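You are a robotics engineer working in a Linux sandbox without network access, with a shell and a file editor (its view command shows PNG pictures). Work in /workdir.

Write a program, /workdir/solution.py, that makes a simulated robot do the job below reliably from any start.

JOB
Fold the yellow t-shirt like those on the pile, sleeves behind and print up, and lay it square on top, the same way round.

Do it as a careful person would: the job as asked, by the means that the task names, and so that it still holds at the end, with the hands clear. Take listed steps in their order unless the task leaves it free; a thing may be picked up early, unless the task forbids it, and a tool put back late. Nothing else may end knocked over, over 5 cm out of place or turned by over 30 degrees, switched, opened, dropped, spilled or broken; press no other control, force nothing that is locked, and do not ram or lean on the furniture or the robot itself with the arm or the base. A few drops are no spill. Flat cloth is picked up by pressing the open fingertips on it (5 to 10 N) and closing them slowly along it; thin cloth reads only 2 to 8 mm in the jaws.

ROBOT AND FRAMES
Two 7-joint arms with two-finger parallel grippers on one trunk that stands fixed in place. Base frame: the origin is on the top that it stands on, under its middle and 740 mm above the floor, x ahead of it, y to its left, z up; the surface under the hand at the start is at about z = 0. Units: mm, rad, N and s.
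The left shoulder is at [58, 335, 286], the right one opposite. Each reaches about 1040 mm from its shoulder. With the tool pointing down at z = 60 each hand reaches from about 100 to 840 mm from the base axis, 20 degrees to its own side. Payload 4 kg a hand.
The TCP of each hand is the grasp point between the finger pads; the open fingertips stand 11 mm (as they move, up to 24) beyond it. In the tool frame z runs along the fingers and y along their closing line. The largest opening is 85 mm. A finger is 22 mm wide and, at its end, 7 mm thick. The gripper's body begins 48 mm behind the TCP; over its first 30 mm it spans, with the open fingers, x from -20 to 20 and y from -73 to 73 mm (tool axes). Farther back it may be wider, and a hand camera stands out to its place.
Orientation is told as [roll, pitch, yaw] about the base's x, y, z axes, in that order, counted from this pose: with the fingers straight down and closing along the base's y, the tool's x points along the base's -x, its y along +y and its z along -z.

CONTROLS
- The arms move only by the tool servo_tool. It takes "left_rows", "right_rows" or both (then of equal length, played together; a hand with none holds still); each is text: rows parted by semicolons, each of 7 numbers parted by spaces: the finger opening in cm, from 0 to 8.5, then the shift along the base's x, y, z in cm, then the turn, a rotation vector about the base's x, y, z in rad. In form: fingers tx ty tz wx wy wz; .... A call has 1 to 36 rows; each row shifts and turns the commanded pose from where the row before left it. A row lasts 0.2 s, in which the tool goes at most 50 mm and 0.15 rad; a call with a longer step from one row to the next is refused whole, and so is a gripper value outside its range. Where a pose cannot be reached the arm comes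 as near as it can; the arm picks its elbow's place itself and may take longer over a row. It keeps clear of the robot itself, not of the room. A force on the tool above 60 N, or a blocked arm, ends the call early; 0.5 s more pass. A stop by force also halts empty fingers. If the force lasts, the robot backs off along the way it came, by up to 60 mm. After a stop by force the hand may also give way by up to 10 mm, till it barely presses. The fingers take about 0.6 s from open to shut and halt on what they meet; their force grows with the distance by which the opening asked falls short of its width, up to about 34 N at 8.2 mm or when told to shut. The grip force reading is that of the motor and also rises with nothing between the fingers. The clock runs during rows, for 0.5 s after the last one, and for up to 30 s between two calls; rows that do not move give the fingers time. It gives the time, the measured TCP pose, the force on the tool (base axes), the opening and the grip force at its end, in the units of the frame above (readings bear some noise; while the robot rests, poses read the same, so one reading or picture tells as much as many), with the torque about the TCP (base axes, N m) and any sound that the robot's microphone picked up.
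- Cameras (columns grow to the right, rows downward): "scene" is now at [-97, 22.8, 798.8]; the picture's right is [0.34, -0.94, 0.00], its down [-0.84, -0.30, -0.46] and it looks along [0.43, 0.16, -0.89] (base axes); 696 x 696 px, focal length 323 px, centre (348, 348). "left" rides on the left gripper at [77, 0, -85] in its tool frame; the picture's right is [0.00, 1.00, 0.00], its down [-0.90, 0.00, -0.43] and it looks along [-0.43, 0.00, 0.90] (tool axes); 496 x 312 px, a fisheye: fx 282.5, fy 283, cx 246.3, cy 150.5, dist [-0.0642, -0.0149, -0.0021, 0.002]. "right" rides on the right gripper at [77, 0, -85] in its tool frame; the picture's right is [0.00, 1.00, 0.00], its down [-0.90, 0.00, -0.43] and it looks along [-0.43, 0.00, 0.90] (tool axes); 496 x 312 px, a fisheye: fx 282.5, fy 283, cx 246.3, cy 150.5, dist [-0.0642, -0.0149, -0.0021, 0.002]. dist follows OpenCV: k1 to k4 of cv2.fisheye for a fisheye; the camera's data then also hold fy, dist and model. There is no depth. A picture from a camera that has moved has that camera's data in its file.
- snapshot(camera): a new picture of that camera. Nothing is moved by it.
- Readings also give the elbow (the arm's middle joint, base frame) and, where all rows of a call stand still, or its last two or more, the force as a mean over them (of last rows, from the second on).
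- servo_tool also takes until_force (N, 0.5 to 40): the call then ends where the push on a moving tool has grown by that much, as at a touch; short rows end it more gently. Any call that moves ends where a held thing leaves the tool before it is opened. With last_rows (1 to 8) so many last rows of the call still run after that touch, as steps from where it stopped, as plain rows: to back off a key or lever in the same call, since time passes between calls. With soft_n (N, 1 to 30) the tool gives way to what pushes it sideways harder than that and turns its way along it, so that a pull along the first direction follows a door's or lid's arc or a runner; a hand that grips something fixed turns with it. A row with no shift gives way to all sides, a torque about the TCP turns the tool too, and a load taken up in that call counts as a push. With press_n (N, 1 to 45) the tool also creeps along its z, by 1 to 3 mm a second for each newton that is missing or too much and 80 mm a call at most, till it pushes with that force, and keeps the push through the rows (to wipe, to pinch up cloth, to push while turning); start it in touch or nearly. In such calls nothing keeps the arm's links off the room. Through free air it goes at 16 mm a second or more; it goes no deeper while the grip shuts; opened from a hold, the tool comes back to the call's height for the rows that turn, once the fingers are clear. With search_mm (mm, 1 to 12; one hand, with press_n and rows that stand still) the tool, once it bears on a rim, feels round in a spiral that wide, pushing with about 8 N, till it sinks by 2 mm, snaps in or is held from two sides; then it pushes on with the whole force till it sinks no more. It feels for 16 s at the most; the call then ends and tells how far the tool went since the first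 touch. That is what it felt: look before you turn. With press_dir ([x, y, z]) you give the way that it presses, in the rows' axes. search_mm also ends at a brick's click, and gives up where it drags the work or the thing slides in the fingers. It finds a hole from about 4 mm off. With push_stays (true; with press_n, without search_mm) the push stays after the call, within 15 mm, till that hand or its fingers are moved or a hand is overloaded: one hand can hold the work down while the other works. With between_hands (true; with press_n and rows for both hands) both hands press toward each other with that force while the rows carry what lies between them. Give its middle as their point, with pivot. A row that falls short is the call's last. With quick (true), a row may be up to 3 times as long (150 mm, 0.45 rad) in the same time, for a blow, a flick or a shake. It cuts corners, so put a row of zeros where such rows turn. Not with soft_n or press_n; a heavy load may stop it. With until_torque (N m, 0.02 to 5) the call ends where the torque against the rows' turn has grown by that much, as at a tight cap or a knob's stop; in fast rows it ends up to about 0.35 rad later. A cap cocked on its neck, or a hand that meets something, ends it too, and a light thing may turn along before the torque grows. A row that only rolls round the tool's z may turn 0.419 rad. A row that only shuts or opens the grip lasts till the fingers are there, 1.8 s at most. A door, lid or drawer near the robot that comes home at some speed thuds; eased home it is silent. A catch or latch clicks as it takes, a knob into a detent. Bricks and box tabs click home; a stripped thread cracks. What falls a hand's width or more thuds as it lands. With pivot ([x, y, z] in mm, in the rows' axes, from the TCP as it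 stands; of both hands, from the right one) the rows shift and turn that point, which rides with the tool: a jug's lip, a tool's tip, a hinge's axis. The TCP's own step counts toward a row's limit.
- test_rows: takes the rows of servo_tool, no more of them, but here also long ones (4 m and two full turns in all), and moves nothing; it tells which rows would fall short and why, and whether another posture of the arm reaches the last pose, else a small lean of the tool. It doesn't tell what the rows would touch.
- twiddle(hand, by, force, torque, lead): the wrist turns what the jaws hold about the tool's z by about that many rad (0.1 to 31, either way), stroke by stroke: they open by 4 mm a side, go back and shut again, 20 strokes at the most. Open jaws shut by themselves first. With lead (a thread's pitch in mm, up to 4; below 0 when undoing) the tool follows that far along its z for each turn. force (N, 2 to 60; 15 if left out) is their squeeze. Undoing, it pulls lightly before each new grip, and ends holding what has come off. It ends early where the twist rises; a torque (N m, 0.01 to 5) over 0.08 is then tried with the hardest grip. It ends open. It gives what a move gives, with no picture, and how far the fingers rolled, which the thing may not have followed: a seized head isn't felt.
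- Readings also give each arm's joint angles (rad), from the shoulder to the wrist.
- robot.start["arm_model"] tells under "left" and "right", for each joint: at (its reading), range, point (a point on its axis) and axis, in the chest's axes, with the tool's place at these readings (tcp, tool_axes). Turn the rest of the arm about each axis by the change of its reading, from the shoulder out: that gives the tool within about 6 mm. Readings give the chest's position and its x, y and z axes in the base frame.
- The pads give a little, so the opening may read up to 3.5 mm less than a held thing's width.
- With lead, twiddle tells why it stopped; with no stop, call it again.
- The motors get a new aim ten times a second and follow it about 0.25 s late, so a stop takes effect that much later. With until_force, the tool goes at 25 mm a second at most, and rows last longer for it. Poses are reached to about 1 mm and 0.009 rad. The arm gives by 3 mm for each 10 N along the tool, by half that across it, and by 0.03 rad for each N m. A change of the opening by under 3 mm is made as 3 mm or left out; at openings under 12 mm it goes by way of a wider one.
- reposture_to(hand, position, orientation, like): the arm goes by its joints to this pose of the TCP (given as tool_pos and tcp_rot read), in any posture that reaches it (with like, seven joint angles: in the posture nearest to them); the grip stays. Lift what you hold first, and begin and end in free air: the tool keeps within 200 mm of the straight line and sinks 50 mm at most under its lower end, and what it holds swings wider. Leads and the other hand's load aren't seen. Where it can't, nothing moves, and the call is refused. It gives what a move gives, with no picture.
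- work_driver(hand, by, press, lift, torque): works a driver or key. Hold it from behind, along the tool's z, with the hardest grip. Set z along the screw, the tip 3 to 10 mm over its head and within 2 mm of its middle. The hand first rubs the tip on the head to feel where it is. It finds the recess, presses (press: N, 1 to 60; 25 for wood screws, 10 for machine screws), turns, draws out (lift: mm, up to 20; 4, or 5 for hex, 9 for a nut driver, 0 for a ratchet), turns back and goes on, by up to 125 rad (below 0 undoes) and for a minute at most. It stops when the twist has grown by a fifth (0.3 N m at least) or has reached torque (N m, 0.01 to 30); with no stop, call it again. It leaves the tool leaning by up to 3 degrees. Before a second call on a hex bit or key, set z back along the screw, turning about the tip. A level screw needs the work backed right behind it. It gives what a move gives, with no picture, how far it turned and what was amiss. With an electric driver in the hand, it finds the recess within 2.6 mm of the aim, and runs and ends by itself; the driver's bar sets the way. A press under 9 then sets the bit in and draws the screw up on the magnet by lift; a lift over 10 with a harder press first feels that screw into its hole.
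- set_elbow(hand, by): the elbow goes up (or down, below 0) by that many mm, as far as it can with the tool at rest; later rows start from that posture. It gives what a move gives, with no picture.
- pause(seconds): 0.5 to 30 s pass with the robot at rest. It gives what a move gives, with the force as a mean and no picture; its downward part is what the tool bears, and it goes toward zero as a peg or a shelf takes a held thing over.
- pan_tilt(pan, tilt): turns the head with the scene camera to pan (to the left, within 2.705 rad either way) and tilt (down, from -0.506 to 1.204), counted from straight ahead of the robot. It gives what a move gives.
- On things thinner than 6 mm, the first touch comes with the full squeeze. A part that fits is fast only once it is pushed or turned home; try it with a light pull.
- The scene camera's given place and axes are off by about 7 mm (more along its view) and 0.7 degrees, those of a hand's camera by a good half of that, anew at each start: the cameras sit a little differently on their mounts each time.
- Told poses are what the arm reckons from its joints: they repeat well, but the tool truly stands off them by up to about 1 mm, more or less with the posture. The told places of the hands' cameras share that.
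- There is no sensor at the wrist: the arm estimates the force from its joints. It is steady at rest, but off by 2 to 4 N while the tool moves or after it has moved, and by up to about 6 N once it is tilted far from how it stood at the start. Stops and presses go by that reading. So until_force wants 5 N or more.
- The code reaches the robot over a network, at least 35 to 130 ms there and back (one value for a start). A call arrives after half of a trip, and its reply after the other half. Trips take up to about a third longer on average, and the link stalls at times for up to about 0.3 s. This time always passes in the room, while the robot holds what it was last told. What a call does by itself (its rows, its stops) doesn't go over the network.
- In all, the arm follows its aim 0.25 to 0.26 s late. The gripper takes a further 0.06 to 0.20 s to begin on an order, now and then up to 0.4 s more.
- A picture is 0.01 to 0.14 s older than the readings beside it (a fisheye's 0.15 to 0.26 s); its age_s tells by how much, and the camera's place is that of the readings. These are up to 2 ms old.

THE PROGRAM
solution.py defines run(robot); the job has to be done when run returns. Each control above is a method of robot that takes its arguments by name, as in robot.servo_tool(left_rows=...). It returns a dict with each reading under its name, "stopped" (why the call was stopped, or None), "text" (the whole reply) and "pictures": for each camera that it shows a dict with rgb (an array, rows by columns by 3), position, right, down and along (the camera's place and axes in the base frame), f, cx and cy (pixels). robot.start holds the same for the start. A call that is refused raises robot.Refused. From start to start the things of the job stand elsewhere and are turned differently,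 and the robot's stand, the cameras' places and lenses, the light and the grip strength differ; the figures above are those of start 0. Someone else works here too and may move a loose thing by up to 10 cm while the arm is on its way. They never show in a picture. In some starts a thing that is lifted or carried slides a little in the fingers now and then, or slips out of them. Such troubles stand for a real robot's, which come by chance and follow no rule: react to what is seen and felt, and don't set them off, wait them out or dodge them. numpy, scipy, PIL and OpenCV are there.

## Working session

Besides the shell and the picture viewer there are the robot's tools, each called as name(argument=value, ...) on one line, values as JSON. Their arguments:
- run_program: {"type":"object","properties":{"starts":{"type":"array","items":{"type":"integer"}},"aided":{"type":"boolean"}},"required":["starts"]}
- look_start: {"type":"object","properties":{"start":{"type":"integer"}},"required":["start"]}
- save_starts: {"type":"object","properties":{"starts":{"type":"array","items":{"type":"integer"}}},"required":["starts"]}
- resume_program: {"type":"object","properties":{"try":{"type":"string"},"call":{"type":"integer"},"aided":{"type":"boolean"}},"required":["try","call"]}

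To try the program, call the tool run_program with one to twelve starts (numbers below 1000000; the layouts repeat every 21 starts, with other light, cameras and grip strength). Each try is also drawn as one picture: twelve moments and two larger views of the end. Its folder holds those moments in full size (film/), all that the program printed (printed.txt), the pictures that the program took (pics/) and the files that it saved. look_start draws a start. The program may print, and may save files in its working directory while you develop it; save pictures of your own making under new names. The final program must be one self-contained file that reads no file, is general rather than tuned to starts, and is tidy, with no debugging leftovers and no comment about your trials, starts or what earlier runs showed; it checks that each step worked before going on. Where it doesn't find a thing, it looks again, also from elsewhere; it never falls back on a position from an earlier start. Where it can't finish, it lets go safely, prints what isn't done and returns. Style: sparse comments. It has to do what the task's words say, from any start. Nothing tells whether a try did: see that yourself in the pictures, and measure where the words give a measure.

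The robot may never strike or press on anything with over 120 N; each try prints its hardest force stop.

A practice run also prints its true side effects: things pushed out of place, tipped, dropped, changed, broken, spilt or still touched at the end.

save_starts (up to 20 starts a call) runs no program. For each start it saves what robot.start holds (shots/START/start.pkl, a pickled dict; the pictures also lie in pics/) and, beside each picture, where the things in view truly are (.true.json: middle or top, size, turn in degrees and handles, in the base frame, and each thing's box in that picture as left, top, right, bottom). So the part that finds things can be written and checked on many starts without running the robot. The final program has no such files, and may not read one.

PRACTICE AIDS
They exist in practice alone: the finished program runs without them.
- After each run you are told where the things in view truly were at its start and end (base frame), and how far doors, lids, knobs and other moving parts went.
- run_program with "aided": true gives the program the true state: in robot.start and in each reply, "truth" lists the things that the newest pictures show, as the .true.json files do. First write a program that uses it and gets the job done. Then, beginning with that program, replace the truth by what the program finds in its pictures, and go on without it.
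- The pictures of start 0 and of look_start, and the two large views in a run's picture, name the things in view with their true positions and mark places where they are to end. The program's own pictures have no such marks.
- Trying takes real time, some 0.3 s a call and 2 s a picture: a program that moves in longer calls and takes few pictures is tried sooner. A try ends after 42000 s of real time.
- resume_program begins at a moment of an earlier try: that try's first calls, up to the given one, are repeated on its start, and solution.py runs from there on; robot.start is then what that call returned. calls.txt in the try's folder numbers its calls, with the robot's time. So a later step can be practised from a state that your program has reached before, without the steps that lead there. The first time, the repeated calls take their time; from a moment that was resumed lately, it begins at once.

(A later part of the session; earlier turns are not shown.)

```bash
cd /workdir && cat src/c_arms.py
```

```text
# ---------------------------------------------------------------- moving the arms

# A path is an array of poses with two more columns: how firmly the jaws are to stay level, and the stage.
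FIRM, STAGE = 7, 8
APPROACH, DOWN, PINCH, CARRY, RELEASE, RETURN = range(6)
LEANS = grid(np.arange(-1.25, 1.3, 0.125), np.arange(-1.25, 1.3, 0.125))
LEANS = LEANS[norm(LEANS) < 1.26]
LEAN_STEPS = norm(LEANS[:, None] - LEANS) ** 2
NIP_OPENING = 38.0
UNSAFE = 1e5


def node(p, stage, firm=0.0):
    return np.r_[p[:7], firm, stage]


def refined(paths):
    """The paths of the hands with nodes put in between, the same number for each."""
    counts = np.max([np.ceil(norm(np.diff(p[:, :3], axis=0)) / 94) for p in paths.values()], 0)
    stages = next(iter(paths.values()))[1:, STAGE]
    free = (stages == APPROACH) | (stages == RETURN)
    counts = np.maximum(counts, np.where(free, 4, 1)).astype(int)
    result = {}
    for hand, path in paths.items():
        nodes, base = [path[:1]], SHOULDER[hand][:2]
        for a, b, count, skirt in zip(path, path[1:], counts, free):
            leg = np.linspace(a, b, count + 1)[1:]
            leg[:, STAGE] = b[STAGE]
            leg[:-1, FIRM] = min(a[FIRM], b[FIRM])
            if skirt:
                least = min(270, norm(a[:2] - base), norm(b[:2] - base))
                out = leg[:, :2] - base
                leg[:, :2] = base + unit(out) * np.maximum(norm(out), least)[:, None]
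            nodes.append(leg)
        result[hand] = np.vstack(nodes)
    return result


class Track:
    """One hand's path, with what each lean of the tool would cost at each node."""

    def __init__(self, room, hand, path, extra=0.0, sway=np.zeros((1, 3))):
        self.room, self.hand, self.path, self.extra = room, hand, path, extra
        poses = np.repeat(path[:, None, :7], len(LEANS), 1).astype(np.float32)
        poses[..., 4:6] = LEANS
        self.balls = arm_balls(hand, poses, sway[:, None]).astype(np.float32)
        self.cost = self.node_costs(poses, self.balls)
        for end in (0, -1):
            self.cost[end] = np.where(np.arange(len(LEANS)) == norm(LEANS - path[end, 4:6]).argmin(), 0, 1e4)
        self.bound = self.rating(self.cost.min(1))

    def node_costs(self, poses, balls):
        off = poses[..., 4:6] - self.path[:, None, 4:6]
        tipped = dot(off, perp(way(self.path[:, None, 3])))
        return self.room.pose_cost(self.hand, poses, balls) + 1.5 * norm(off) ** 2 + self.path[:, FIRM, None] * tipped ** 2

    def rating(self, costs):
        return self.extra + costs.max() + 0.1 * costs.sum()

    def solve(self, others=None):
        """The cheapest smooth run of leans clear of the other arm's balls, as (path, balls, cost)."""
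        cost = self.cost
        if others is not None:
            clash = clash_cost(self.balls, others[:, None].astype(np.float32), BALL_RADII)
            cost = cost + np.vstack([0 * clash[:1], clash[1:]])
        steps = norm(np.diff(self.path[:, :3], axis=0))
        total, came_from = cost[0], []
        for step, here in zip(steps, cost[1:]):
            through = total + LEAN_STEPS * 900 / (step + 4)
            came_from.append(through.argmin(1))
            total = through.min(1) + here
        picks = [total.argmin()]
        for back in came_from[::-1]:
            picks.append(back[picks[-1]])
        index = np.arange(len(cost)), np.array(picks[::-1])
        path = self.path.copy()
        path[1:-1, 4:6] = LEANS[index[1]][1:-1]
        x, y, _ = tool_axes(path)
        path[1:-1, 2] += (10 * np.abs(x[:, 2]) + (path[:, 6] / 2 + 4) * np.abs(y[:, 2]))[1:-1]
        return path, self.balls[index], self.rating(cost[index])

    def judge(self, path, balls, others, strain):
        """The cost of a solved path with the arm as it will really stand."""
        costs = self.node_costs(path[:, None], balls[:, None])[:, 0] + clash_cost(balls, others, BALL_RADII) + strain
        intrusion = self.room.intrusion(balls)
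        return self.rating(costs[1:]) + UNSAFE * (intrusion[1:].max() > max(10, intrusion[0]))


class Arms:
    def __init__(self, robot):
        self.robot, self.reading = robot, robot.start
        self.opening = {hand: min(self.reading[hand + "_width"], 85.0) for hand in HANDS}
        self.room = self.home = None
        self.mount, self.chains = {}, {}
        for hand in HANDS:
            self.chains[hand] = Chain(robot.start["arm_model"][hand], robot.start["chest position"])
            camera, p = robot.start["pictures"][hand], self.pose(hand)
            axes = np.array(tool_axes(p))
            self.mount[hand] = dict(camera, position=axes @ (camera["position"] - p[:3]),
                                    **{name: axes @ camera[name] for name in ("right", "down", "along")})

    def pose(self, hand):
        turn = Rotation.from_euler("xyz", self.reading[hand + "_tcp_rot"])
        z = turn.apply(-UP)
        lean = unit(z[:2]) * np.arccos(np.clip(-z[2], -1, 1))
        tip = np.array(self.reading[hand + "_tool_pos"]) + TIP * z
        yaw = heading((Rotation.from_rotvec([-lean[1], lean[0], 0]) * turn).apply([-1, 0, 0]))
        wound = azimuth(hand, tip) + self.joints(hand)[6] * SENSE[hand]
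        return pose(tip, tip[2], wound + wrap(yaw - wound), self.opening[hand], lean)

    def joints(self, hand):
        return np.array(self.reading[hand + "_joint angles"], float)

    def balls(self, hand):
        p = self.pose(hand)
        return arm_balls(hand, p, self.reading[hand + "_elbow"] - arm_balls(hand, p)[ELBOW])

    def holds(self, hand):
        return self.reading[hand + "_width"] > 0.8

    def picture(self, name, reply=None):
        """A camera's picture, with the parts of the robot that may hide things in it."""
        camera = (reply or self.robot.snapshot(camera=name))["pictures"][name]
        parts = [MAST]
        for hand in HANDS:
            chain = np.vstack([np.c_[self.balls(hand), BALL_RADII], (*SHOULDER[hand][:2], 20, 45)])
            if hand != name:
                p = self.pose(hand)
                _, y, z = tool_axes(p)
                parts.append([(*(p[:3] - back * z + side * y), 24) for back in (25, 60) for side in (-48, 48)])
            parts.append(along_line(chain[ELBOW if hand == name else 0:], 35))
        return dict(camera, rgb=balanced(camera["rgb"]), robot=np.vstack(parts))

    def rows(self, paths, step, turn):
        """Rows of servo_tool that lead from the present poses through the paths."""
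        def between(poses):
            x, y, z = tool_axes(poses)
            turns = Rotation.from_matrix(np.stack([x, y, z], -1))
            return np.c_[poses[1:, 6] / 10, np.diff(poses[:, :3] - TIP * z, axis=0) / 10,
                         (turns[1:] * turns[:-1].inv()).as_rotvec()]

        paths = {hand: np.vstack([self.pose(hand), path[:, :7]]) for hand, path in paths.items()}
        rows = {hand: [] for hand in paths}
        for i in range(len(next(iter(paths.values()))) - 1):
            count = 1 + int(max(abs(path[i + 1, 3] - path[i, 3]) for path in paths.values()) / 2)
            while True:
                legs = {hand: between(np.linspace(path[i], path[i + 1], count + 1)) for hand, path in paths.items()}
                if all(norm(leg[:, 1:4]).max() * 10 <= step and norm(leg[:, 4:]).max() <= turn
                       for leg in legs.values()):
                    break
                count += 1
            for hand, leg in legs.items():
                leg[:, 0] = paths[hand][i + 1, 6] / 10
                rows[hand].extend(leg)
        return rows

    @staticmethod
    def as_text(rows):
        return {hand + "_rows": "; ".join(" ".join(f"{v:.4f}" for v in row) for row in hand_rows)
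                for hand, hand_rows in rows.items()}

    def play(self, rows, **options):
        """Returns why the arms stopped early, or None."""
        for first in range(0, len(next(iter(rows.values()))), 36):
            part = {hand: hand_rows[first:first + 36] for hand, hand_rows in rows.items()}
            self.reading = self.robot.servo_tool(**self.as_text(part), **options)
            if self.reading["stopped"]:
                return self.reading["stopped"]
            self.opening.update({hand: hand_rows[-1][0] * 10 for hand, hand_rows in part.items()})
        return None

    def follow(self, paths, quick=False, slack=10.0):
        """Moves through the paths; returns why the hands did not arrive, or None."""
        for _ in range(2):
            stopped = (self.play(self.rows(paths, 125, 0.42), quick=True) if quick
                       else self.play(self.rows(paths, 48, 0.145)))
            if stopped:
                return stopped
            if all(norm(self.pose(hand)[:3] - path[-1, :3]) < slack for hand, path in paths.items()):
                return None
            paths, quick = self.still_ahead(paths), False
        return "a hand fell short"

    def still_ahead(self, paths):
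        gaps = sum(norm(path[:, :3] - self.pose(hand)[:3]) for hand, path in paths.items())
        first = min(gaps.argmin() + 1, len(gaps) - 1)
        return {hand: path[first:] for hand, path in paths.items()}

    def in_reach(self, paths):
        paths = {hand: path[path[:, STAGE] < RETURN][1:] for hand, path in paths.items()}
        count = len(next(iter(paths.values())))
        keep = np.unique(np.linspace(0, count - 1, min(count, 33)).round().astype(int))
        rows = self.rows({hand: path[keep] for hand, path in paths.items()}, 1000, 3)
        try:
            return "fall short" not in self.robot.test_rows(**self.as_text(rows))["text"]
        except self.robot.Refused:
            return True

    def fitted(self, tracks):
        """The leans of the tracks fitted to each other, as (cost, paths)."""
        if len(tracks) == 1:
            (hand, track), = tracks.items()
            path, _, cost = track.solve(self.balls(OTHER[hand])[None])
            return cost, {hand: path}
        balls = {hand: track.solve()[1] for hand, track in tracks.items()}
        # The first pass yields only half of the way, so that both hands share the dodging.
        balls["left"] = (balls["left"] + tracks["left"].solve(balls["right"])[1]) / 2
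        paths, costs = {}, {}
        for hand in ("right", "left", "right"):
            paths[hand], balls[hand], costs[hand] = tracks[hand].solve(balls[OTHER[hand]])
        return sum(costs.values()), paths

    def joined(self, tracks):
        """The best paths for the tracks, as (cost, paths), allowing for how the elbows will sway on them."""
        plans = []
        for _ in range(3):
            hoped, paths = self.fitted(tracks)
            balls, sway, strain = {hand: self.balls(hand) for hand in HANDS}, {}, {}
            for hand, path in paths.items():
                elbows, strain[hand] = self.chains[hand].course(self.joints(hand), path)
                sway[hand] = elbows - arm_balls(hand, path)[:, ELBOW]
                balls[hand] = arm_balls(hand, path, sway[hand])
            cost = sum(tracks[hand].judge(path, balls[hand], balls[OTHER[hand]], strain[hand])
                       for hand, path in paths.items())
            plans.append((cost, paths))
            if cost < hoped + 4:
                break
            tracks = {hand: Track(self.room, hand, track.path, track.extra, sway[hand]) for hand, track in tracks.items()}
        return min(plans, key=lambda plan: plan[0])

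    def move(self, goals, bearable=UNSAFE):
        """A move through free air; returns why the hands did not arrive, or None."""
        paths = refined({hand: np.array([node(self.pose(hand), APPROACH), node(goal, APPROACH)])
                         for hand, goal in goals.items()})
        cost, paths = self.joined({hand: Track(self.room, hand, path) for hand, path in paths.items()})
        if cost >= bearable:
            return "the way is not clear"
        return self.follow({hand: path[1:] for hand, path in paths.items()}, quick=True)

    def straighten(self, hand):
        """Brings a swayed elbow back over the line from the shoulder to the wrist."""
        p, joints = self.pose(hand), self.joints(hand)
        balls = arm_balls(hand, p)
        if abs(joints[2]) < 0.3 or self.room.intrusion(balls) > 0:
            return
        out = azimuth(hand, balls[WRIST])
        tilt = np.arcsin(dot(balls[ELBOW, :2] - SHOULDER[hand][:2], way(out)) / UPPER_ARM)
        like = [SENSE[hand] * out, tilt, 0, joints[3], 0, joints[5], SENSE[hand] * (p[3] - out)]
        with contextlib.suppress(self.robot.Refused):
            self.reading = self.robot.reposture_to(hand=hand, position=list(self.reading[hand + "_tool_pos"]),
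                                                   orientation=list(self.reading[hand + "_tcp_rot"]),
                                                   like=[float(angle) for angle in like])

    def settle_in(self, room):
        """Chooses for each hand a place to wait, as far out to its own side as the room allows."""
        self.room, self.home = room, {}
        for hand in HANDS:
            angles = np.arange(-1.4, 1.45, 0.1)
            poses = np.array([pose(SHOULDER[hand][:2] + 390 * way(a), 200, a, 85) for a in angles])
            balls = arm_balls(hand, poses)
            cost = room.pose_cost(hand, poses, balls) + over(room.intrusion(balls) + 40, 15)
            self.home[hand] = poses[np.argmin(cost + np.abs(angles + 0.7 * SENSE[hand]))]

    def go_home(self):
        low = {hand: self.pose(hand)[None] + np.eye(7)[2] * 90 for hand in HANDS if self.pose(hand)[2] < 80}
        if low:
            self.follow(low)
        for hands in (HANDS, HANDS[:1], HANDS[1:], HANDS[:1]):
            away = {hand: self.home[hand] for hand in hands if norm(self.pose(hand)[:4] - self.home[hand][:4]) > 12}
            if away:
                self.move(away)
            for hand in hands:
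                self.straighten(hand)

    def let_go(self):
        """Sets down what the hands hold and takes them clear."""
        closed = [hand for hand in HANDS if self.opening[hand] < 20]
        if closed:
            paths = {}
            for hand in closed:
                p = self.pose(hand)
                low = pose(p, min(p[2], 110), p[3], 0, p[4:6])
                if self.room.pose_cost(hand, low, arm_balls(hand, low)) > 10:
                    low = p
                paths[hand] = np.array([low] + [low + np.eye(7)[6] * 50] * 4)
            if self.follow(paths):
                self.play({hand: [[5, 0, 0, 0, 0, 0, 0]] * 4 for hand in closed})
        self.go_home()


class Grip:
    """A pinch across the cloth's edge: one finger outside it, the other on the cloth."""

    def __init__(self, edge, out, depth=28.0, z=0.0, skew=0.45):
        self.edge, self.out, self.z, self.skew = np.asarray(edge, float), unit(out), z, skew
        self.at = self.edge - self.out * depth


def errand_tracks(arms, errand):
    """For each hand of {hand: (grip, route)} the best ways to turn its jaws; a route's yaws count from the pinch."""
    paths = {}
    for hand, (grip, route) in errand.items():
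        over_it = pose(grip.at + grip.out * NIP_OPENING / 2, grip.z + 90, 0, NIP_OPENING)
        on_it = pose(over_it, grip.z + 7, 0, NIP_OPENING)
        paths[hand] = np.array([node(arms.pose(hand), APPROACH), node(over_it, APPROACH, 5), node(on_it, DOWN, 30),
                                node(pose(grip.at, grip.z + 4, 0), PINCH, 30), *route, node(arms.home[hand], RETURN)])
    paths, tracks = refined(paths), {}
    for hand, path in paths.items():
        grip, stage = errand[hand][0], path[:, STAGE]
        reached, leaving = np.argmax(stage == DOWN) - 1, np.argmax(stage == RETURN) - 1
        tracks[hand] = []
        for half_turns, skew in itertools.product(range(-2, 3), {0, -grip.skew, grip.skew}):
            turned = path.copy()
            turned[reached:leaving + 1, 3] += heading(perp(grip.out)) + half_turns * np.pi + skew
            turned[:reached + 1, 3] = np.linspace(path[0, 3], turned[reached, 3], reached + 1)
            turned[leaving:, 3] = np.linspace(turned[leaving, 3], path[-1, 3], len(path) - leaving)
            wound = np.abs(turned[:, 3] - azimuth(hand, turned)).max()
            if wound < 3.0:
                turned[reached:reached + 2, :2] = grip.at + way(heading(grip.out) + skew) * NIP_OPENING / 2
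                tracks[hand].append(Track(arms.room, hand, turned, 6 * skew ** 2 + 0.05 * wound))
        tracks[hand] = sorted(tracks[hand], key=lambda track: track.bound)[:3]
    return tracks


def choose_plan(arms, errands, good=12.0, bearable=150.0):
    """The paths for the best of (cost, errand) that the robot says it can follow, and that errand."""
    plans = []
    for extra, errand in errands:
        tracks, best = errand_tracks(arms, errand), np.inf
        for picked in sorted(itertools.product(*tracks.values()), key=lambda p: sum(t.bound for t in p))[:5]:
            if sum(track.bound for track in picked) < min(best, bearable):
                cost, paths = arms.joined(dict(zip(tracks, picked)))
                best = min(best, cost)
                if cost < good and arms.in_reach(paths):
                    return paths, errand
                if cost < good:
                    best = np.inf
                elif cost < bearable:
                    plans.append((extra + cost, paths, errand))
    for _, paths, errand in sorted(plans, key=lambda plan: plan[0])[:12]:
        if arms.in_reach(paths):
            return paths, errand
    return None, None


def carry_out(arms, paths):
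    """Pinches the cloth, takes it along the paths and lets go of it."""
    def part(*stages):
        return {hand: path[1:][np.isin(path[1:, STAGE], stages)] for hand, path in paths.items()}

    trouble = arms.follow(part(APPROACH), quick=True) or arms.follow(part(DOWN), slack=14)
    if trouble:
        raise Setback(trouble)
    rows = {}
    for hand, path in part(PINCH).items():
        shift = (path[-1, :2] - part(DOWN)[hand][-1, :2]) / 40
        rows[hand] = [[NIP_OPENING / 10, 0, 0, 0, 0, 0, 0]] * 2
        rows[hand] += [[NIP_OPENING / 10 * left, *shift, 0, 0, 0, 0] for left in (0.75, 0.5, 0.25, 0)]
    trouble = arms.play(rows, press_n=7, press_dir=[0, 0, -1])
    if trouble or not all(arms.holds(hand) for hand in paths):
        raise Setback(trouble or "the pinch came up empty")
    trouble = arms.follow(part(CARRY))
    if not trouble and not all(arms.holds(hand) for hand in paths):
        trouble = "the cloth slipped out"
    trouble = trouble or arms.follow(part(RELEASE))
    if trouble:
        raise Setback(trouble)
    arms.follow(part(RETURN), quick=True)
    arms.go_home()


# ---------------------------------------------------------------- routes

def release(xy, z, turn, out, lean=(0.0, 0.0)):
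    """Opens the jaws and strokes the pinched edge down flat on the way out."""
    return [node(pose(xy + out * 6, z + 2, turn, 24, lean), RELEASE, 3),
            node(pose(xy + out * 12, z + 3, turn, 24, lean), RELEASE, 3),
            node(pose(xy + out * 36, z + 10, turn, 24, lean), RELEASE, 1),
            node(pose(xy + out * 38, z + 90, turn, 24), RELEASE)]


def fold_route(grip, end, z):
    """Takes a pinched edge over in an arc."""
    middle, half = (grip.at + end) / 2, (grip.at - end) / 2
    route = [node(pose(middle + half * np.cos(a), 4 + 0.8 * norm(half) * np.sin(a) + (z - 4) * a / np.pi, 0,
                       0, unit(half) * 0.25 * a / np.pi), CARRY, 2) for a in np.linspace(0, np.pi, 7)[1:]]
    return route + release(end, z, 0, -unit(half), unit(half) * 0.25)


def haul_errand(grips, sides, lift_over, target, length, floor=0.0, drag=45.0, clear=45.0):
    """Lifts the cloth till it hangs, and draws it out so that it trails from the target along its v."""
    start = np.mean([grip.at for grip in grips.values()], 0)
    turn = 0.0
    if len(grips) == 2:
        bar = grips["left"].at - grips["right"].at
        turn = wrap(heading(target.u * sides["left"]) - np.pi / 2) - wrap(heading(bar) - np.pi / 2)
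    top, touch = length + max(floor + 30, clear), target(0, length + drag)
    base = max(grip.z for grip in grips.values())
    steps = [(start + (lift_over - start) * 0.2, base + 0.3 * length, 0), (lift_over, top, 0)]
    count = 1 + int(abs(turn) / 0.45)
    steps += [(lift_over + (touch - lift_over) * k / count, top, turn * k / count) for k in range(1, count + 1)]
    steps += [(touch - target.v * 12, floor + length - 12, turn), (target(0, 40), floor + 32, turn),
              (target.origin, floor + 10, turn)]
    errand = {}
    for hand, grip in grips.items():
        arm = grip.at - start
        route = [node(pose(centre + norm(arm) * way(heading(arm) + angle), z, angle), CARRY) for centre, z, angle in steps]
        route[-1][FIRM] = 3
        errand[hand] = grip, route + release(route[-1][:2], floor + 8, turn, -target.v)
    return errand
```

```bash
cd /workdir && cat src/d_cloth.py
```

```text
# ---------------------------------------------------------------- the shirt

class Cloth:
    """The loose shirt as seen from above."""

    def __init__(self, view, mask):
        self.view, self.mask = view, mask
        self.gap = view.distance(mask)
        self.points = view.xy[mask][::5].astype(float)
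        self.centre = self.points.mean(0)
        self.face_up = (view.blue() & mask).sum() * view.step ** 2 > 400
        contour = max(cv2.findContours(mask.astype(np.uint8), cv2.RETR_EXTERNAL, cv2.CHAIN_APPROX_NONE)[0], key=len)
        contour = contour[::1 if cv2.contourArea(contour, True) > 0 else -1, 0] * view.step + view.low
        contour = ndimage.gaussian_filter1d(contour, 2, axis=0, mode="wrap")
        self.rim = along_line(np.vstack([contour, contour[:1]]), 3)
        ahead, behind = np.roll(self.rim, -9, 0) - self.rim, self.rim - np.roll(self.rim, 9, 0)
        self.bend = wrap(heading(ahead) - heading(behind))
        self.out = -perp(unit(unit(ahead) + unit(behind)))
        peaks = self.bend == ndimage.maximum_filter1d(self.bend, 17, mode="wrap")
        self.corners = np.flatnonzero(peaks & (self.bend > 0.5))

    def stretch(self, first, last):
        """The outline from one index to another, anticlockwise."""
        return self.rim[(first + np.arange((last - first) % len(self.rim) + 1)) % len(self.rim)]

    def slimness(self, corner, radius):
        """Near 1 for a narrow tip that sticks out, near 0 on a straight edge."""
        inside = (norm(self.points - self.rim[corner]) < radius).sum() * 5 * self.view.step ** 2
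        return 1 - 2 * inside / (np.pi * radius ** 2)

    def reach(self, frame, u=None, v=None, side=1, width=8.0):
        """How far the cloth goes to one side along the line with this u, or with this v."""
        uv = frame.local(self.points)
        across, along = (uv[:, 0] - u, uv[:, 1]) if v is None else (uv[:, 1] - v, uv[:, 0])
        along = side * along[np.abs(across) < width]
        if len(along) < 10:
            raise Setback("the shirt is not where it should be")
        return side * np.partition(along, -3)[-3]

    def fit(self, frame, marks):
        """The frame moved so that these (u, v) lie on the outline, and how far off each of them is."""
        middle = marks.mean(0)

        def moved(x):
            turned = Frame((0, 0), frame.angle + x[2] / 200)
            return Frame(frame(*middle) + x[:2] - turned(*middle), turned.angle)

        def misses(x):
            return self.view.read(self.gap, moved(x).world(marks)).astype(float)

        x = np.zeros(3)
        for scale in (15, 4):
            x = optimize.least_squares(misses, x, lambda at: optimize.approx_fprime(at, misses, 0.7),
                                       loss="cauchy", f_scale=scale).x
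        return moved(x), misses(x)

    def hem(self):
        """The frame at the middle of the hem and the hem's width, if both its corners show."""
        found = []
        for first, last in itertools.permutations(self.corners, 2):
            a, b = self.rim[first], self.rim[last]
            width, inward = norm(b - a), perp(unit(b - a))
            if not 265 < width < 335 or np.abs(dot(self.stretch(first, last) - a, inward)).max() > 18:
                continue
            sides = [self.rim[(corner + step * 35) % len(self.rim)] - self.rim[corner]
                     for corner, step in ((first, -1), (last, 1))]
            square = min(dot(side, inward) / 105 for side in sides)
            if square > 0.82:
                found.append((square - abs(width - 305) / 200, Frame((a + b) / 2, heading(inward)), width))
        return max(found, key=lambda hem: hem[0])[1:] if found else None

    def flat_frame(self, hem):
        """The shirt's frame if it lies spread out, else None."""
        frame, misses = self.fit(hem, outline_marks(HALF_WIDTH, HALF_WIDTH))
        uv = frame.local(self.points)
        sleeves = [self.reach(frame, v=300, side=side, width=35) * side for side in (-1, 1)]
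        lengths = np.array([self.reach(frame, u=u, side=-1) for u in (-120, 0, 120)])
        stray = np.abs(uv[uv[:, 1] < 225, 0]).max() - HALF_WIDTH
        flat = np.abs(misses).max() < 16 and stray < 16 and min(sleeves) > 168 and np.abs(lengths - 10).max() < 26
        return frame if flat else None


def outline_marks(minus, plus):
    """Points of the sides, shoulders and collar that show while the shirt spans u from -minus to plus."""
    top = along_line(HALF_OUTLINE[5:], 10)
    marks = []
    for side, span in ((-1, minus), (1, plus)):
        half = [(u, v) for u, v in top if u < span - 18]
        if span == HALF_WIDTH:
            half += [(HALF_WIDTH + v / 52, v) for v in np.arange(45, 230, 15)]
        marks.append(np.array(half) * (side, 1))
    return np.vstack(marks)


# ---------------------------------------------------------------- choosing where to lay the shirt

FOLD_LINE = 91.0
CORNER_U = 70.0


class Layout:
    """Quick estimates of how well the hands can work at places, for many places at once."""

    def __init__(self, room):
        self.room = room
        cells = room.map.xy[1::3, 1::3]
        near = room.beyond_edge(cells).max(-1) < 180
        leans = LEANS[(np.round(LEANS / 0.125) % 2 == 0).all(1)]
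        self.tables = {}
        for hand, z in itertools.product(HANDS, (10, 440)):
            poses = np.zeros((near.sum(), len(leans), 7), np.float32)
            poses[..., :2], poses[..., 2], poses[..., 4:6] = cells[near][:, None], z, leans
            poses[..., 3] = azimuth(hand, poses)
            balls = arm_balls(hand, poses).astype(np.float32)
            balls[..., CAMERA, :] = balls[..., 5:6, :]
            table = np.full(near.shape, 60.0)
            cost = room.pose_cost(hand, poses, balls) + (4 if z < 100 else 1) * norm(leans) ** 2
            table[near] = np.minimum(cost.min(1), 60)
            table = cv2.GaussianBlur(cv2.resize(table, room.map.quality.shape[::-1]), (0, 0), 1.3)
            self.tables[hand, z < 100] = table + 0.3 * ((norm(room.map.xy - SHOULDER[hand][:2]) - 450) / 150) ** 2
        places = grid(*(np.arange(low, high, 20) for low, high in zip(room.low, room.high)))
        places = places[room.lookup(np.minimum(self.tables["left", True], self.tables["right", True]), places) < 8]
        places = places[room.beyond_edge(places).max(-1) < 0]
        angles = heading(room.normals[0]) + np.arange(24) * np.pi / 12
        self.spots = Frame(np.repeat(places, len(angles), 0), np.tile(angles, len(places)))

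    def hand_cost(self, hand, xy, low=True):
        return self.room.lookup(self.tables[hand, low], xy)

    def pinch_cost(self, *places):
        return sum(self.room.lookup(self.room.pinch_cost, xy) for xy in places)

    def cloth_cost(self, frames, outline):
        outline = np.asarray(outline, float)
        rim = along_line(np.vstack([outline, outline[:1]]), 45)
        inner = (rim[::3] + outline.mean(0)) / 2
        return sum(self.room.lookup(self.room.cloth_cost, frames(u, v)) for u, v in np.vstack([rim, inner]))

    def pair_cost(self, left, right, low=True):
        a, b = SHOULDER["left"][:2], SHOULDER["right"][:2]
        gap = np.minimum(gap_to_segment(left, b, right), gap_to_segment(right, a, left))
        crossed = ((dot(perp(left - a), b - a) * dot(perp(left - a), right - a) < 0)
                   & (dot(perp(right - b), a - b) * dot(perp(right - b), left - b) < 0))
        return (self.hand_cost("left", left, low) + self.hand_cost("right", right, low)
                + over(135 - np.where(crossed, -30, gap), 28))

    def either_way(self, first, second):
        """Costs of two runs of places with the left hand on the first, and with it on the second."""
        return np.array([sum(map(self.pair_cost, a, b)) for a, b in ((first, second), (second, first))])

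    def folding_cost(self, f):
        """Of folding a shirt that lies face down in this frame, and of taking it to the pile."""
        cost = 0.0
        for s in (-1, 1):
            cost = cost + self.pinch_cost(f(s * 145, 25), f(s * 195, 295))
            cost = cost + self.either_way([f(s * 135, 25), f(s * 40, 25)], [f(s * 190, 295), f(-s * 10, 295)]).min(0)
        ends = [[f(s * CORNER_U, 20), f(s * CORNER_U, 390)] for s in (-1, 1)]
        cost = cost + self.either_way(*ends).min(0) + self.pinch_cost(ends[0][1], ends[1][1])
        there = self.either_way(*[[self.room.pile(s * CORNER_U, v) for v in (-100, 100)] for s in (1, -1)])
        here = self.either_way(ends[0][1:], ends[1][1:])
        return cost + np.minimum(*(2 * a + b for a, b in zip(here, there - there.min())))

    def lay_cost(self, sides, half, length):
        """Of drawing the cloth out at each spot, with the hands on these sides of it."""
        f, cost = self.spots, 0.0
        for v, low in ((-20, True), (length + 45, False)):
            places = {hand: f(side * half, v) for hand, side in sides.items()}
            cost = cost + (self.pair_cost(places["left"], places["right"], low) if len(sides) == 2
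                           else sum(self.hand_cost(hand, xy, low) for hand, xy in places.items()))
        return cost

    def best_spots(self, cost, count):
        cost = cost.copy()
        for _ in range(count):
            best = cost.argmin()
            yield cost[best], self.spots[best]
            cost[(norm(self.spots.origin - self.spots.origin[best]) < 50)
                 & (np.abs(wrap(self.spots.angle - self.spots.angle[best])) < 0.3)] = np.inf
```

```bash
cd /workdir && cat src/e_job.py; cat dev/spy.py
```

```text
# ---------------------------------------------------------------- the job

class Job:
    def __init__(self, robot):
        self.arms = Arms(robot)
        self.scenes = [self.arms.picture("scene", robot.start)]
        self.scene_shift = np.zeros(3)
        self.room = Room(self.scenes)
        self.arms.settle_in(self.room)
        self.layout = None
        self.random = np.random.default_rng(0)
        self.round = self.hem_tries = 0
        self.let_go_at, self.spoilt = [], []

    # ------------------------------------------------------------ looking

    def scene(self):
        picture = self.arms.picture("scene")
        return dict(picture, position=picture["position"] + self.scene_shift)

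    def viewpoints(self, points, lacking, need, height, taken):
        """Hand poses that show the most of these points, best first."""
        options = []
        aim = points.mean(0)
        for hand in HANDS:
            x, y, turn, lean = grid(np.arange(-280, 281, 70), np.arange(-280, 281, 70),
                                    np.arange(-1.2, 1.3, 0.6), np.arange(-0.25, 1, 0.25)).T
            tips = aim + np.c_[x, y]
            out = azimuth(hand, tips)
            poses = np.c_[lifted(tips, height - 115), out + turn, way(out) * lean[:, None], np.full(len(x), 85)]
            balls = arm_balls(hand, poses)
            cost = self.room.pose_cost(hand, poses, balls) + clash_cost(
                balls, arm_balls(OTHER[hand], self.arms.home[OTHER[hand]]), BALL_RADII)
            poses, cost = poses[cost < 3], cost[cost < 3]
            axes, mount = np.stack(tool_axes(poses), 1)[:, None], self.arms.mount[hand]
            camera = dict(mount, **{name: mount[name] @ axes for name in ("right", "down", "along")},
                          position=poses[:, None, :3] + mount["position"] @ axes)
            spots = lifted(points, 10)
            shown = sharpness(camera, spots) * in_sight(camera, *project(camera, spots))
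            gain = ((shown > need * 1.1) + 0.4 * np.minimum(shown / need, 1.6)) @ lacking / lacking.sum()
            score = gain - 0.04 * cost - 0.05 * np.abs(poses[:, 3] - azimuth(hand, poses))
            for earlier_hand, earlier in taken:
                score -= 0.25 / len(taken) * (np.minimum(np.abs(poses[:, 3] - earlier[3]), 1)
                                              if earlier_hand == hand else 1.2)
                score -= (earlier_hand == hand) * (norm(poses[:, :2] - earlier[:2]) < 50)
            options += [(score[i], hand, poses[i]) for i in np.argsort(-score)[:3]]
        return [option[1:] for option in sorted(options, key=lambda option: -option[0])]

    def survey(self, wanted, z, height, most=5):
        """A top view in which the hands' cameras show the places that wanted(view) asks for."""
        view = TopView(self.room.low, self.room.high, z, 1.25)
        view.behind_pile = np.zeros(view.quality.shape, bool)

        def add(camera, weight):
            fresh = view.add(camera, weight)
            if self.room.pile is not None:
                foot, eye = self.room.pile_outline(9), camera["position"]
                top = eye[:2] + (foot - eye[:2]) * (eye[2] - z) / (eye[2] - self.room.pile_top)
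                view.behind_pile[fresh] = view.hull([*foot, *top])[fresh]

        self.arms.go_home()
        add(self.scene(), 0.2)
        need, taken = 170 / height, []
        while len(taken) < most:
            points = wanted(view)
            points = points[::1 + len(points) // 250]
            quality = view.read(view.quality, points)
            lacking = (quality < need * 0.9) + 3 * (quality < 0.01)
            if lacking.mean() < 0.04:
                break
            for hand, goal in self.viewpoints(points[lacking > 0], lacking[lacking > 0], need, height, taken):
                if taken and taken[-1][0] != hand:
                    self.arms.go_home()
                if not self.arms.move({hand: goal}, 20):
                    break
            else:
                break
            taken.append((hand, goal))
            add(self.arms.picture(hand), 1)
        self.arms.go_home()
        return view

    def table_points(self, view):
        points = view.xy[::32, ::32].reshape(-1, 2)
        return points[self.room.beyond_edge(points).max(-1) < 0]

    def shirt_mask(self, view):
        cloth = view.garments() & ~view.behind_pile
        cloth = cv2.morphologyEx(cloth.astype(np.uint8), cv2.MORPH_OPEN, disc(4 / view.step))
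        parts = pieces(cloth & (self.room.beyond_edge(view.xy).max(-1) < 60), 5000 / view.step ** 2)
        return ndimage.binary_fill_holes(parts[0]) if parts else None

    def see_shirt(self, height, z=4.0):
        def wanted(view):
            mask = self.shirt_mask(view)
            if mask is None:
                return self.table_points(view)
            points = view.xy[::14, ::14][(view.grown(mask, 20) & ~view.behind_pile)[::14, ::14]]
            posts = np.array([MAST[0, :2], *(shoulder[:2] for shoulder in SHOULDER.values())])
            return points[norm(points[:, None] - posts).min(1) > 72]

        view = self.survey(wanted, z, height, 4)
        mask = self.shirt_mask(view)
        if mask is None:
            raise Setback("the shirt is not in sight")
        return Cloth(view, mask)

    def see_pile(self):
        """Finds the pile, or finds it anew in case it was moved."""
        known = self.room.pile

        def packs(view):
            return [pack for pack in find_packs(view) if pack[0] > 0.35
                    and (known is None or norm(pack[1].origin - known.origin) < 160)]

        def wanted(view):
            frame = next((pack[1] for pack in packs(view)), known)
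            if frame is None:
                yellow = view.grown(view.yellow(), 40)[::16, ::16]
                return np.vstack([view.xy[::16, ::16][yellow], self.table_points(view)[::3]])
            return frame.world(grid(np.arange(-105, 106, 30), np.arange(-90, 161, 25)))

        view = self.survey(wanted, 2 * PACK_HEIGHT, 370, 3 if known else 6)
        found = packs(view)
        if found:
            self.room.note_pile(found[0][1], 2 * PACK_HEIGHT)
        return view if found else None

    def watch_pile(self):
        """Looks closely at the pile unless the scene camera shows it where it was."""
        place = self.room.pile.origin
        view = TopView(place - 260, place + 260, self.room.pile_top, 2)
        view.add(self.scene())
        if not any(norm(frame.origin - place) < 14 for _, frame, _ in find_packs(view)):
            self.see_pile()

    def take_bearings(self):
        """Finds the pile, and charts the room again with the scene camera set right by the hands' cameras."""
        close = self.see_pile() or self.see_pile()
        if close is None:
            raise Stuck("no pile of folded shirts is in sight")
        self.scenes.append(self.scene())
        far = TopView(self.room.low, self.room.high, close.z, close.step)
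        for picture in self.scenes:
            far.add(picture)
        weight = ((close.quality > 0.2) & (far.quality > 0))[::2, ::2].astype(np.float32)
        near_yellow, far_yellow = (view.yellow()[::2, ::2].astype(np.float32) * 2 - 1 for view in (close, far))
        fits = cv2.matchTemplate(far_yellow * (far.quality > 0)[::2, ::2], (near_yellow * weight)[16:-16, 16:-16], cv2.TM_CCORR)
        self.scene_shift[:2] = (16 - np.array(cv2.minMaxLoc(fits)[3])) * 2 * close.step
        room = Room([dict(picture, position=picture["position"] + self.scene_shift) for picture in self.scenes])
        room.note_pile(self.room.pile, self.room.pile_top)
        self.room, self.layout = room, Layout(room)
        self.arms.settle_in(room)

    # ------------------------------------------------------------ spreading

    def act(self, groups):
        """Carries out the best errand of the first group that has one within reach."""
        self.arms.go_home()
        for errands in groups:
            paths, errand = choose_plan(self.arms, errands)
            if paths is not None:
                self.let_go_at = [route[-4][:2] for _, route in errand.values()]
                return carry_out(self.arms, paths)
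        raise Setback("the hands cannot get at the shirt")

    def lay_options(self, grips, length, future, sides=None):
        """Ways to lift the cloth by these grips and draw it out, as (cost, grips by hand, sides, spot)."""
        options = []
        half = norm(grips[0].at - grips[-1].at) / 2
        for hands in itertools.permutations(HANDS, len(grips)):
            held = dict(zip(hands, grips))
            pick = (self.layout.pair_cost(held["left"].at, held["right"].at) if len(grips) == 2
                    else self.layout.hand_cost(hands[0], grips[0].at))
            for signs in [sides] if sides else [(1, -1), (-1, 1)][:len(grips)]:
                placed = dict(zip(hands, signs))
                cost = pick + future + self.layout.lay_cost(placed, half, length)
                options += [(c, held, placed, spot) for c, spot in self.layout.best_spots(cost, 3)]
        return sorted(options, key=lambda option: option[0])[:6]

    def hauls(self, cloth, options, length):
        for cost, held, sides, spot in options:
            if cost < 150:
                bar = np.mean([grip.at for grip in held.values()], 0)
                yield cost, haul_errand(held, sides, (bar + cloth.centre) / 2, spot, length)

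    def both_ways(self, a, b):
        """Cost for places that are to be pinched next, with either hand at either of them."""
        ways = self.layout.either_way([a], [b])
        return self.layout.pinch_cost(a, b) + ways.min(0) + 0.6 * np.minimum(ways.max(0), 15)

    def tosses(self, cloth):
        """Groups of errands that open the shirt up by two of its corners, or else by one."""
        layout, f, rim = self.layout, self.layout.spots, cloth.rim
        grips = {i: Grip(rim[i], cloth.out[i], 26) for i in cloth.corners}
        merit = {i: cloth.slimness(i, 120) - 0.002 * layout.pinch_cost(grip.at)
                 + self.random.normal() * 0.02 * max(self.round - 3, 0) for i, grip in grips.items()}
        old = {i: any(norm(rim[i] - place) < 70 for place in self.let_go_at) for i in grips}
        tip = {i: merit[i] + cloth.slimness(i, 60) for i in grips}
        pairs = [(norm(rim[a] - rim[b]) / 125 + tip[a] + tip[b] - 4 * (old[a] and old[b]), a, b)
                 for a, b in itertools.combinations(grips, 2) if norm(rim[a] - rim[b]) > 310]
        for _, a, b in sorted(pairs, reverse=True)[:3]:
            half = norm(rim[a] - rim[b]) / 2
            future = (layout.cloth_cost(f, [(half, -25), (165, 320), (-165, 320), (-half, -25)])
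                      + self.both_ways(f(-140, 285), f(140, 285)))
            yield self.hauls(cloth, self.lay_options([grips[a], grips[b]], 340, future), 340)
        future = (layout.cloth_cost(f, [(35, -30), (115, 260), (70, 450), (-70, 450), (-115, 260), (-35, -30)])
                  + layout.pinch_cost(f(0, -10), f(0, 430))
                  + sum(layout.either_way([f(0, 0)], [f(u, 410)]).min(0) for u in (-50, 50)))
        for i in sorted(grips, key=lambda i: 0.5 * old[i] - merit[i] - norm(rim[i] - cloth.centre) / 600)[:5]:
            yield self.hauls(cloth, self.lay_options([grips[i]], 450, future), 450)

    def hem_lays(self, cloth, hem, width):
        """Groups of errands that lay the shirt flat and face down for folding, or else let the hands change sides."""
        layout, f, length = self.layout, self.layout.spots, LENGTH - 24
        grips = [Grip(hem(u, cloth.reach(hem, u=u, side=-1)), -hem.v, 26, skew=0.3)
                 for u in np.array([1, -1]) * (width / 2 - 16)]
        half = norm(grips[0].at - grips[1].at) / 2
        lying, again = layout.cloth_cost(f, OUTLINE - (0, 20)), self.both_ways(f(-half, 0), f(half, 0))
        future = lying + layout.folding_cost(Frame(f(0, -20), f.angle)) + 0.3 * again
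        for spoilt in self.spoilt:
            future = future + 40 * ((norm(f.origin - spoilt.origin) < 60) & (np.abs(wrap(f.angle - spoilt.angle)) < 0.4))
        options = self.lay_options(grips, length, future, (-1, 1) if cloth.face_up else (1, -1))
        ideal = min((future + layout.lay_cost(dict(zip(HANDS, signs)), half, length)).min()
                    for signs in ((1, -1), (-1, 1)))
        self.hem_tries += 1
        if options[0][0] < 1.3 * ideal + 16:
            yield self.hauls(cloth, options, length)
        yield self.hauls(cloth, self.lay_options(grips, length, lying + 2 * again), length)

    def spread(self, cloth):
        """The shirt's frame if it is ready for folding; else takes a step toward that."""
        hem = cloth.hem()
        frame = hem and cloth.flat_frame(hem[0])
        if frame:
            self.hem_tries = 0
            if not cloth.face_up and self.can_fold(cloth, frame):
                return frame
        if hem and self.hem_tries < 3:
            return self.act(itertools.chain(self.hem_lays(cloth, *hem), self.tosses(cloth)))
        self.hem_tries = 0
        return self.act(self.tosses(cloth))

    # ------------------------------------------------------------ folding

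    def folds(self, moves, z):
        """Errands that take each (grip, end) over with one hand."""
        errands = []
        for hands in itertools.permutations(HANDS):
            errand = {hand: (grip, fold_route(grip, end, z)) for hand, (grip, end) in zip(hands, moves)}
            errands.append((self.layout.pair_cost(errand["left"][0].at, errand["right"][0].at), errand))
        return sorted(errands, key=lambda errand: errand[0])

    def side_folds(self, cloth, frame, side):
        moves = []
        for v in (cloth.reach(frame, u=side * 135, side=-1) + 20, 305):
            grip = Grip(frame(cloth.reach(frame, v=v, side=side), v), frame.u * side, skew=0.3)
            moves.append((grip, frame(2 * side * FOLD_LINE - frame.local(grip.at)[0], v)))
        return self.folds(moves, 10)

    def half_folds(self, cloth, frame):
        moves = []
        for side in (-1, 1):
            u = cloth.reach(frame, v=45, side=side) - side * 17
            grip = Grip(frame(u, cloth.reach(frame, u=u, side=-1)), -frame.v, skew=0.3)
            moves.append((grip, frame(u, 412 - 28)))
        return self.folds(moves, 22)

    def stackings(self, packet, frame):
        """Errands that take the packet by its shoulders, turn it over and lay it on the pile."""
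        pile, floor = self.room.pile, self.room.pile_top
        edges = [np.median([packet.reach(frame, v=v, side=side) for v in (240, 280, 320, 360)]) for side in (1, -1)]
        middle, half = np.mean(edges), (edges[0] - edges[1]) / 2 - 18
        grips = [Grip(frame(u, packet.reach(frame, u=u)), frame.v, 34, skew=0.3) for u in (middle + half, middle - half)]
        fold = np.median([packet.reach(frame, u=middle + u, side=-1) for u in (-50, 0, 50)])
        length = np.mean([frame.local(grip.at)[1] for grip in grips]) - fold
        target = Frame(pile(0, PACK_FOLD + length), pile.angle + np.pi)
        errands = []
        for hands in itertools.permutations(HANDS):
            held, sides = dict(zip(hands, grips)), dict(zip(hands, (1, -1)))
            cost = (self.layout.pair_cost(held["left"].at, held["right"].at)
                    + self.layout.pair_cost(*(target(sides[hand] * half, 0) for hand in HANDS)))
            errands.append((cost, haul_errand(held, sides, frame(middle, fold + 40), target, length, floor, 15)))
        return sorted(errands, key=lambda errand: errand[0])

    def can_fold(self, cloth, frame):
        """Whether the hands can do all that is to follow with the shirt lying here."""
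        def strip(low):
            corners = [(-PACK_HALF_WIDTH, low), (PACK_HALF_WIDTH, low), (PACK_HALF_WIDTH, 420), (-PACK_HALF_WIDTH, 420)]
            return Cloth(cloth.view, cloth.view.polygon(frame.world(corners)))

        steps = [self.side_folds(cloth, frame, -1), self.side_folds(cloth, frame, 1),
                 self.half_folds(strip(0), frame), self.stackings(strip(206), frame)]
        if all(choose_plan(self.arms, errands, 60, 60)[0] is not None for errands in steps):
            return True
        self.spoilt.append(Frame(frame(0, 20), frame.angle))
        return False

    def fold(self, cloth, frame):
        """Folds the sides and then the lower half onto the back; returns the packet and its frame."""
        spans = {-1: HALF_WIDTH, 1: HALF_WIDTH}
        for side in (-1, 1):
            self.act([self.side_folds(cloth, frame, side)])
            spans[side] = PACK_HALF_WIDTH
            cloth = self.see_shirt(450)
            frame, _ = cloth.fit(frame, outline_marks(spans[-1], spans[1]))
        self.act([self.half_folds(cloth, frame)])
        return self.see_shirt(400, 12), frame

    def do(self):
        self.take_bearings()
        trouble = "the shirt would not lie flat"
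        for self.round in range(ROUNDS):
            try:
                self.watch_pile()
                cloth = self.see_shirt(420)
                frame = self.spread(cloth)
                if frame is not None:
                    packet, frame = self.fold(cloth, frame)
                    self.see_pile()
                    self.act([self.stackings(packet, frame)])
                    return
            except Setback as setback:
                trouble = str(setback)
                self.arms.let_go()
        raise Stuck(trouble)


ROUNDS = 8


def run(robot):
    job = None
    try:
        job = Job(robot)
        job.do()
    except (Stuck, robot.Refused) as reason:
        if job is not None:
            job.arms.let_go()
        print(f"The shirt is not folded and on the pile: {reason}")


# ======== dev only
import os, re, time, pickle, traceback
LOG=open('log.txt','w',buffering=1); T0=time.time(); S={'n':0,'truth':None,'k':0,'t':0}
np.set_printoptions(precision=1,suppress=True,linewidth=200)
def log(*a): print(*a,file=LOG)
def variant(): return int(re.search(r'start(\d+)',os.getcwd()).group(1))//21
class Spy:
    def __init__(s,r): s.r=r; s.start=r.start; s.Refused=r.Refused; s.arms=None; s.note(r.start)
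    def note(s,o):
        for t in o.get('truth') or []:
            if 'souvenir' in t['name']: S['truth']=t
            elif 'folded' in t['name'] and t['centre'][2]>20: S['pile']=t
    def __getattr__(s,n):
        def f(**k):
            try: o=getattr(s.r,n)(**k)
            except s.Refused as e: log('  REFUSED',n,str(e)[:200]); raise
            S['n']+=1; s.note(o)
            if n=='test_rows':
                if 'fall short' in o['text']: log(f"  [{S['n']}] test:",re.sub(r'row \d+(, \d+)+','rows',o['text'])[:300].replace('\n',' / '))
            elif n=='reposture_to': log(f"  [{S['n']}] repos {k['hand']} q3 {s.arms.joints(k['hand'])[2]:.2f} -> {o[k['hand']+'_joint angles'][2]:.2f}",o['stopped'] or '')
            elif n=='servo_tool':
                S['t']=o['time']; d=''
                if s.arms:
                    s.arms.reading=o
                    for h in HANDS:
                        if h+'_rows' in k:
                            p=s.arms.pose(h); e=norm(arm_balls(h,p)[ELBOW]-o[h+'_elbow'])
                            d+=f" {h[0]}:{p[:3].round().astype(int)} y{p[3]-azimuth(h,p):.1f} q7 {o[h+'_joint angles'][6]:.1f} l{p[4:6]} el{e:.0f} w{o[h+'_width']} F{norm(np.array(o[h+'_wrist_force'])):.0f}"
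                rows=max(v.count(';')+1 for a,v in k.items() if a.endswith('_rows'))
                log(f"  [{S['n']}] t={o['time']} ({time.time()-T0:.0f}) {rows}{'q' if k.get('quick') else 'p' if k.get('press_n') else ''}"+d,('STOPPED '+str(o['stopped'])) if o['stopped'] else '')
            return o
        return f
def wrap_(owner,name,before=None,after=None):
    f=getattr(owner,name) if not isinstance(owner,dict) else owner[name]
    def g(*a,**k):
        if before: before(*a,**k)
        t=time.process_time()
        try: r=f(*a,**k)
        except (Setback,Stuck) as e:
            if not getattr(e,'told',0): log('!!',name,type(e).__name__,e); e.told=1
            raise
        S['cpu']=time.process_time()-t
        if after: after(r,*a,**k)
        return r
    if isinstance(owner,dict): owner[name]=g
    else: setattr(owner,name,g)
def keep(view,name,centre,mask=None):
    S['k']+=1; c=view.pixel(centre).astype(int); R=280
    lo=np.maximum(c-R,0); sl=np.s_[lo[1]:lo[1]+2*R,lo[0]:lo[0]+2*R]
    S['last']=f"{S['k']:02d}_{name}"
    S['rec']=dict(rgb=view.rgb[sl],quality=view.quality[sl].astype('f2'),mask=None if mask is None else mask[sl],low=view.low+lo*view.step,step=view.step,z=view.z,truth=S['truth'],pile=S.get('pile'),call=S['n'],marks=[])
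    save()
def save(): pickle.dump(S['rec'],open(S['last']+'.pkl','wb'))
def saw_shirt(c,job,*a):
    keep(c.view,'shirt',c.centre,c.mask); t=S['truth']
    log(f"SHIRT {S['last']} call {S['n']} t={S['t']} centre {c.centre} area {c.mask.sum()*c.view.step**2/1000:.0f} up {c.face_up}",*( [np.array(t[k]).astype(int).tolist() for k in('own_corners','neck')]+[t['top_z']] if t else []))
def saw_pile(v,job):
    if v is None: return log('PILE not found')
    p=job.room.pile; t=S.get('pile'); m=find_packs(v)[0]
    if job.layout is None: keep(v,'pile',p.origin)
    log(f"PILE {p(0,36)} {np.degrees(p.angle):.1f} match {m[0]:.2f} r {m[2]:.1f}",*([ 'off',p.local(np.array(t['centre'][:2])),round(np.degrees(wrap(np.radians(t['yaw']+90)-p.angle)),1)] if t else []))
def planned(r,arms,*a,**k):
    if r[0] is None: return log('PLAN none')
    log(f"PLAN call {S['n']} cpu {S['cpu']:.1f}",*[f"{h[0]} {g.at} -> {rt[-5][:2]} maxlean {norm(r[0][h][:,4:6]).max():.2f} pinchlean {r[0][h][r[0][h][:,STAGE]==PINCH][0,4:6]}" for h,(g,rt) in r[1].items()],'costs',np.array(S.pop('costs',[])))
    if 'rec' in S and not S.get('dry'): S['rec']['marks']+=[(h,g.at,g.out,rt[-5][:2]) for h,(g,rt) in r[1].items()]; save()
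G=globals()
wrap_(Job,'see_shirt',after=saw_shirt); wrap_(Job,'see_pile',after=saw_pile); wrap_(G,'choose_plan',after=planned)
wrap_(G,'choose_plan',before=lambda *a,**k:S.update(costs=[]))
wrap_(Arms,'joined',after=lambda r,*a:S.setdefault('costs',[]).append(r[0]))
wrap_(Job,'take_bearings',after=lambda r,j:log('ROOM',j.room.edges,j.room.open*1,'shift',j.scene_shift,'home',*[h[:2] for h in j.arms.home.values()],f"cpu {S['cpu']:.1f}"))
wrap_(Job,'hauls',before=lambda j,c,o,l:log('==',{450:'t1',340:'t2'}.get(l,'hem'),'call',S['n'],'\nLAY',*[f"{x[0]:.1f}:{x[3].origin.round()}@{np.degrees(wrap(x[3].angle)):.0f}" for x in o[:3]]))
for n_ in('can_fold','fold','side_folds','half_folds','stackings'): wrap_(Job,n_,before=lambda *a,n_=n_,**k:log('==',n_,'call',S['n']))
wrap_(Job,'can_fold',before=lambda *a:S.update(dry=1),after=lambda r,*a:(S.update(dry=0),log('==','YES' if r else 'NO')))
wrap_(Cloth,'fit',after=lambda r,*a:log('  fit',r[0].origin,f"{np.degrees(r[0].angle):.1f} miss {r[1].min():.0f}..{r[1].max():.0f}"))
_init=Arms.__init__
def _i(s,r): _init(s,r); r.arms=s
Arms.__init__=_i
def last_look(job):
    p=job.room.pile
    v=job.survey(lambda v:p.world(grid(np.arange(-120,121,30),np.arange(-100,171,30))),58,350,2); keep(v,'end',p(0,36))
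    S['rec']['frame']=(p.origin,p.angle); save(); log('END',S['truth'])
wrap_(Job,'do',after=lambda r,j,*a:last_look(j))
_run=run
def run(robot):
    try: _run(Spy(robot))
    except Exception as e: log(traceback.format_exc()); print('CRASH',repr(e)[:200])
    log('DONE t',S['t'],'real',round(time.time()-T0))
_play=Arms.play
def _p(s,rows,**o):
    if not S.get('film') or o: return _play(s,rows,**o)
    n=len(next(iter(rows.values())))
    for i in range(0,n,9):
        r=_play(s,{h:x[i:i+9] for h,x in rows.items()})
        if r: return r
        if max(s.opening.values())<30: s.robot.snapshot(camera='scene')
Arms.play=_p
wrap_(Job,'stackings',after=lambda *a:S.update(film=not S.get('dry')))
wrap_(G,'carry_out',after=lambda *a:S.update(film=0))
```

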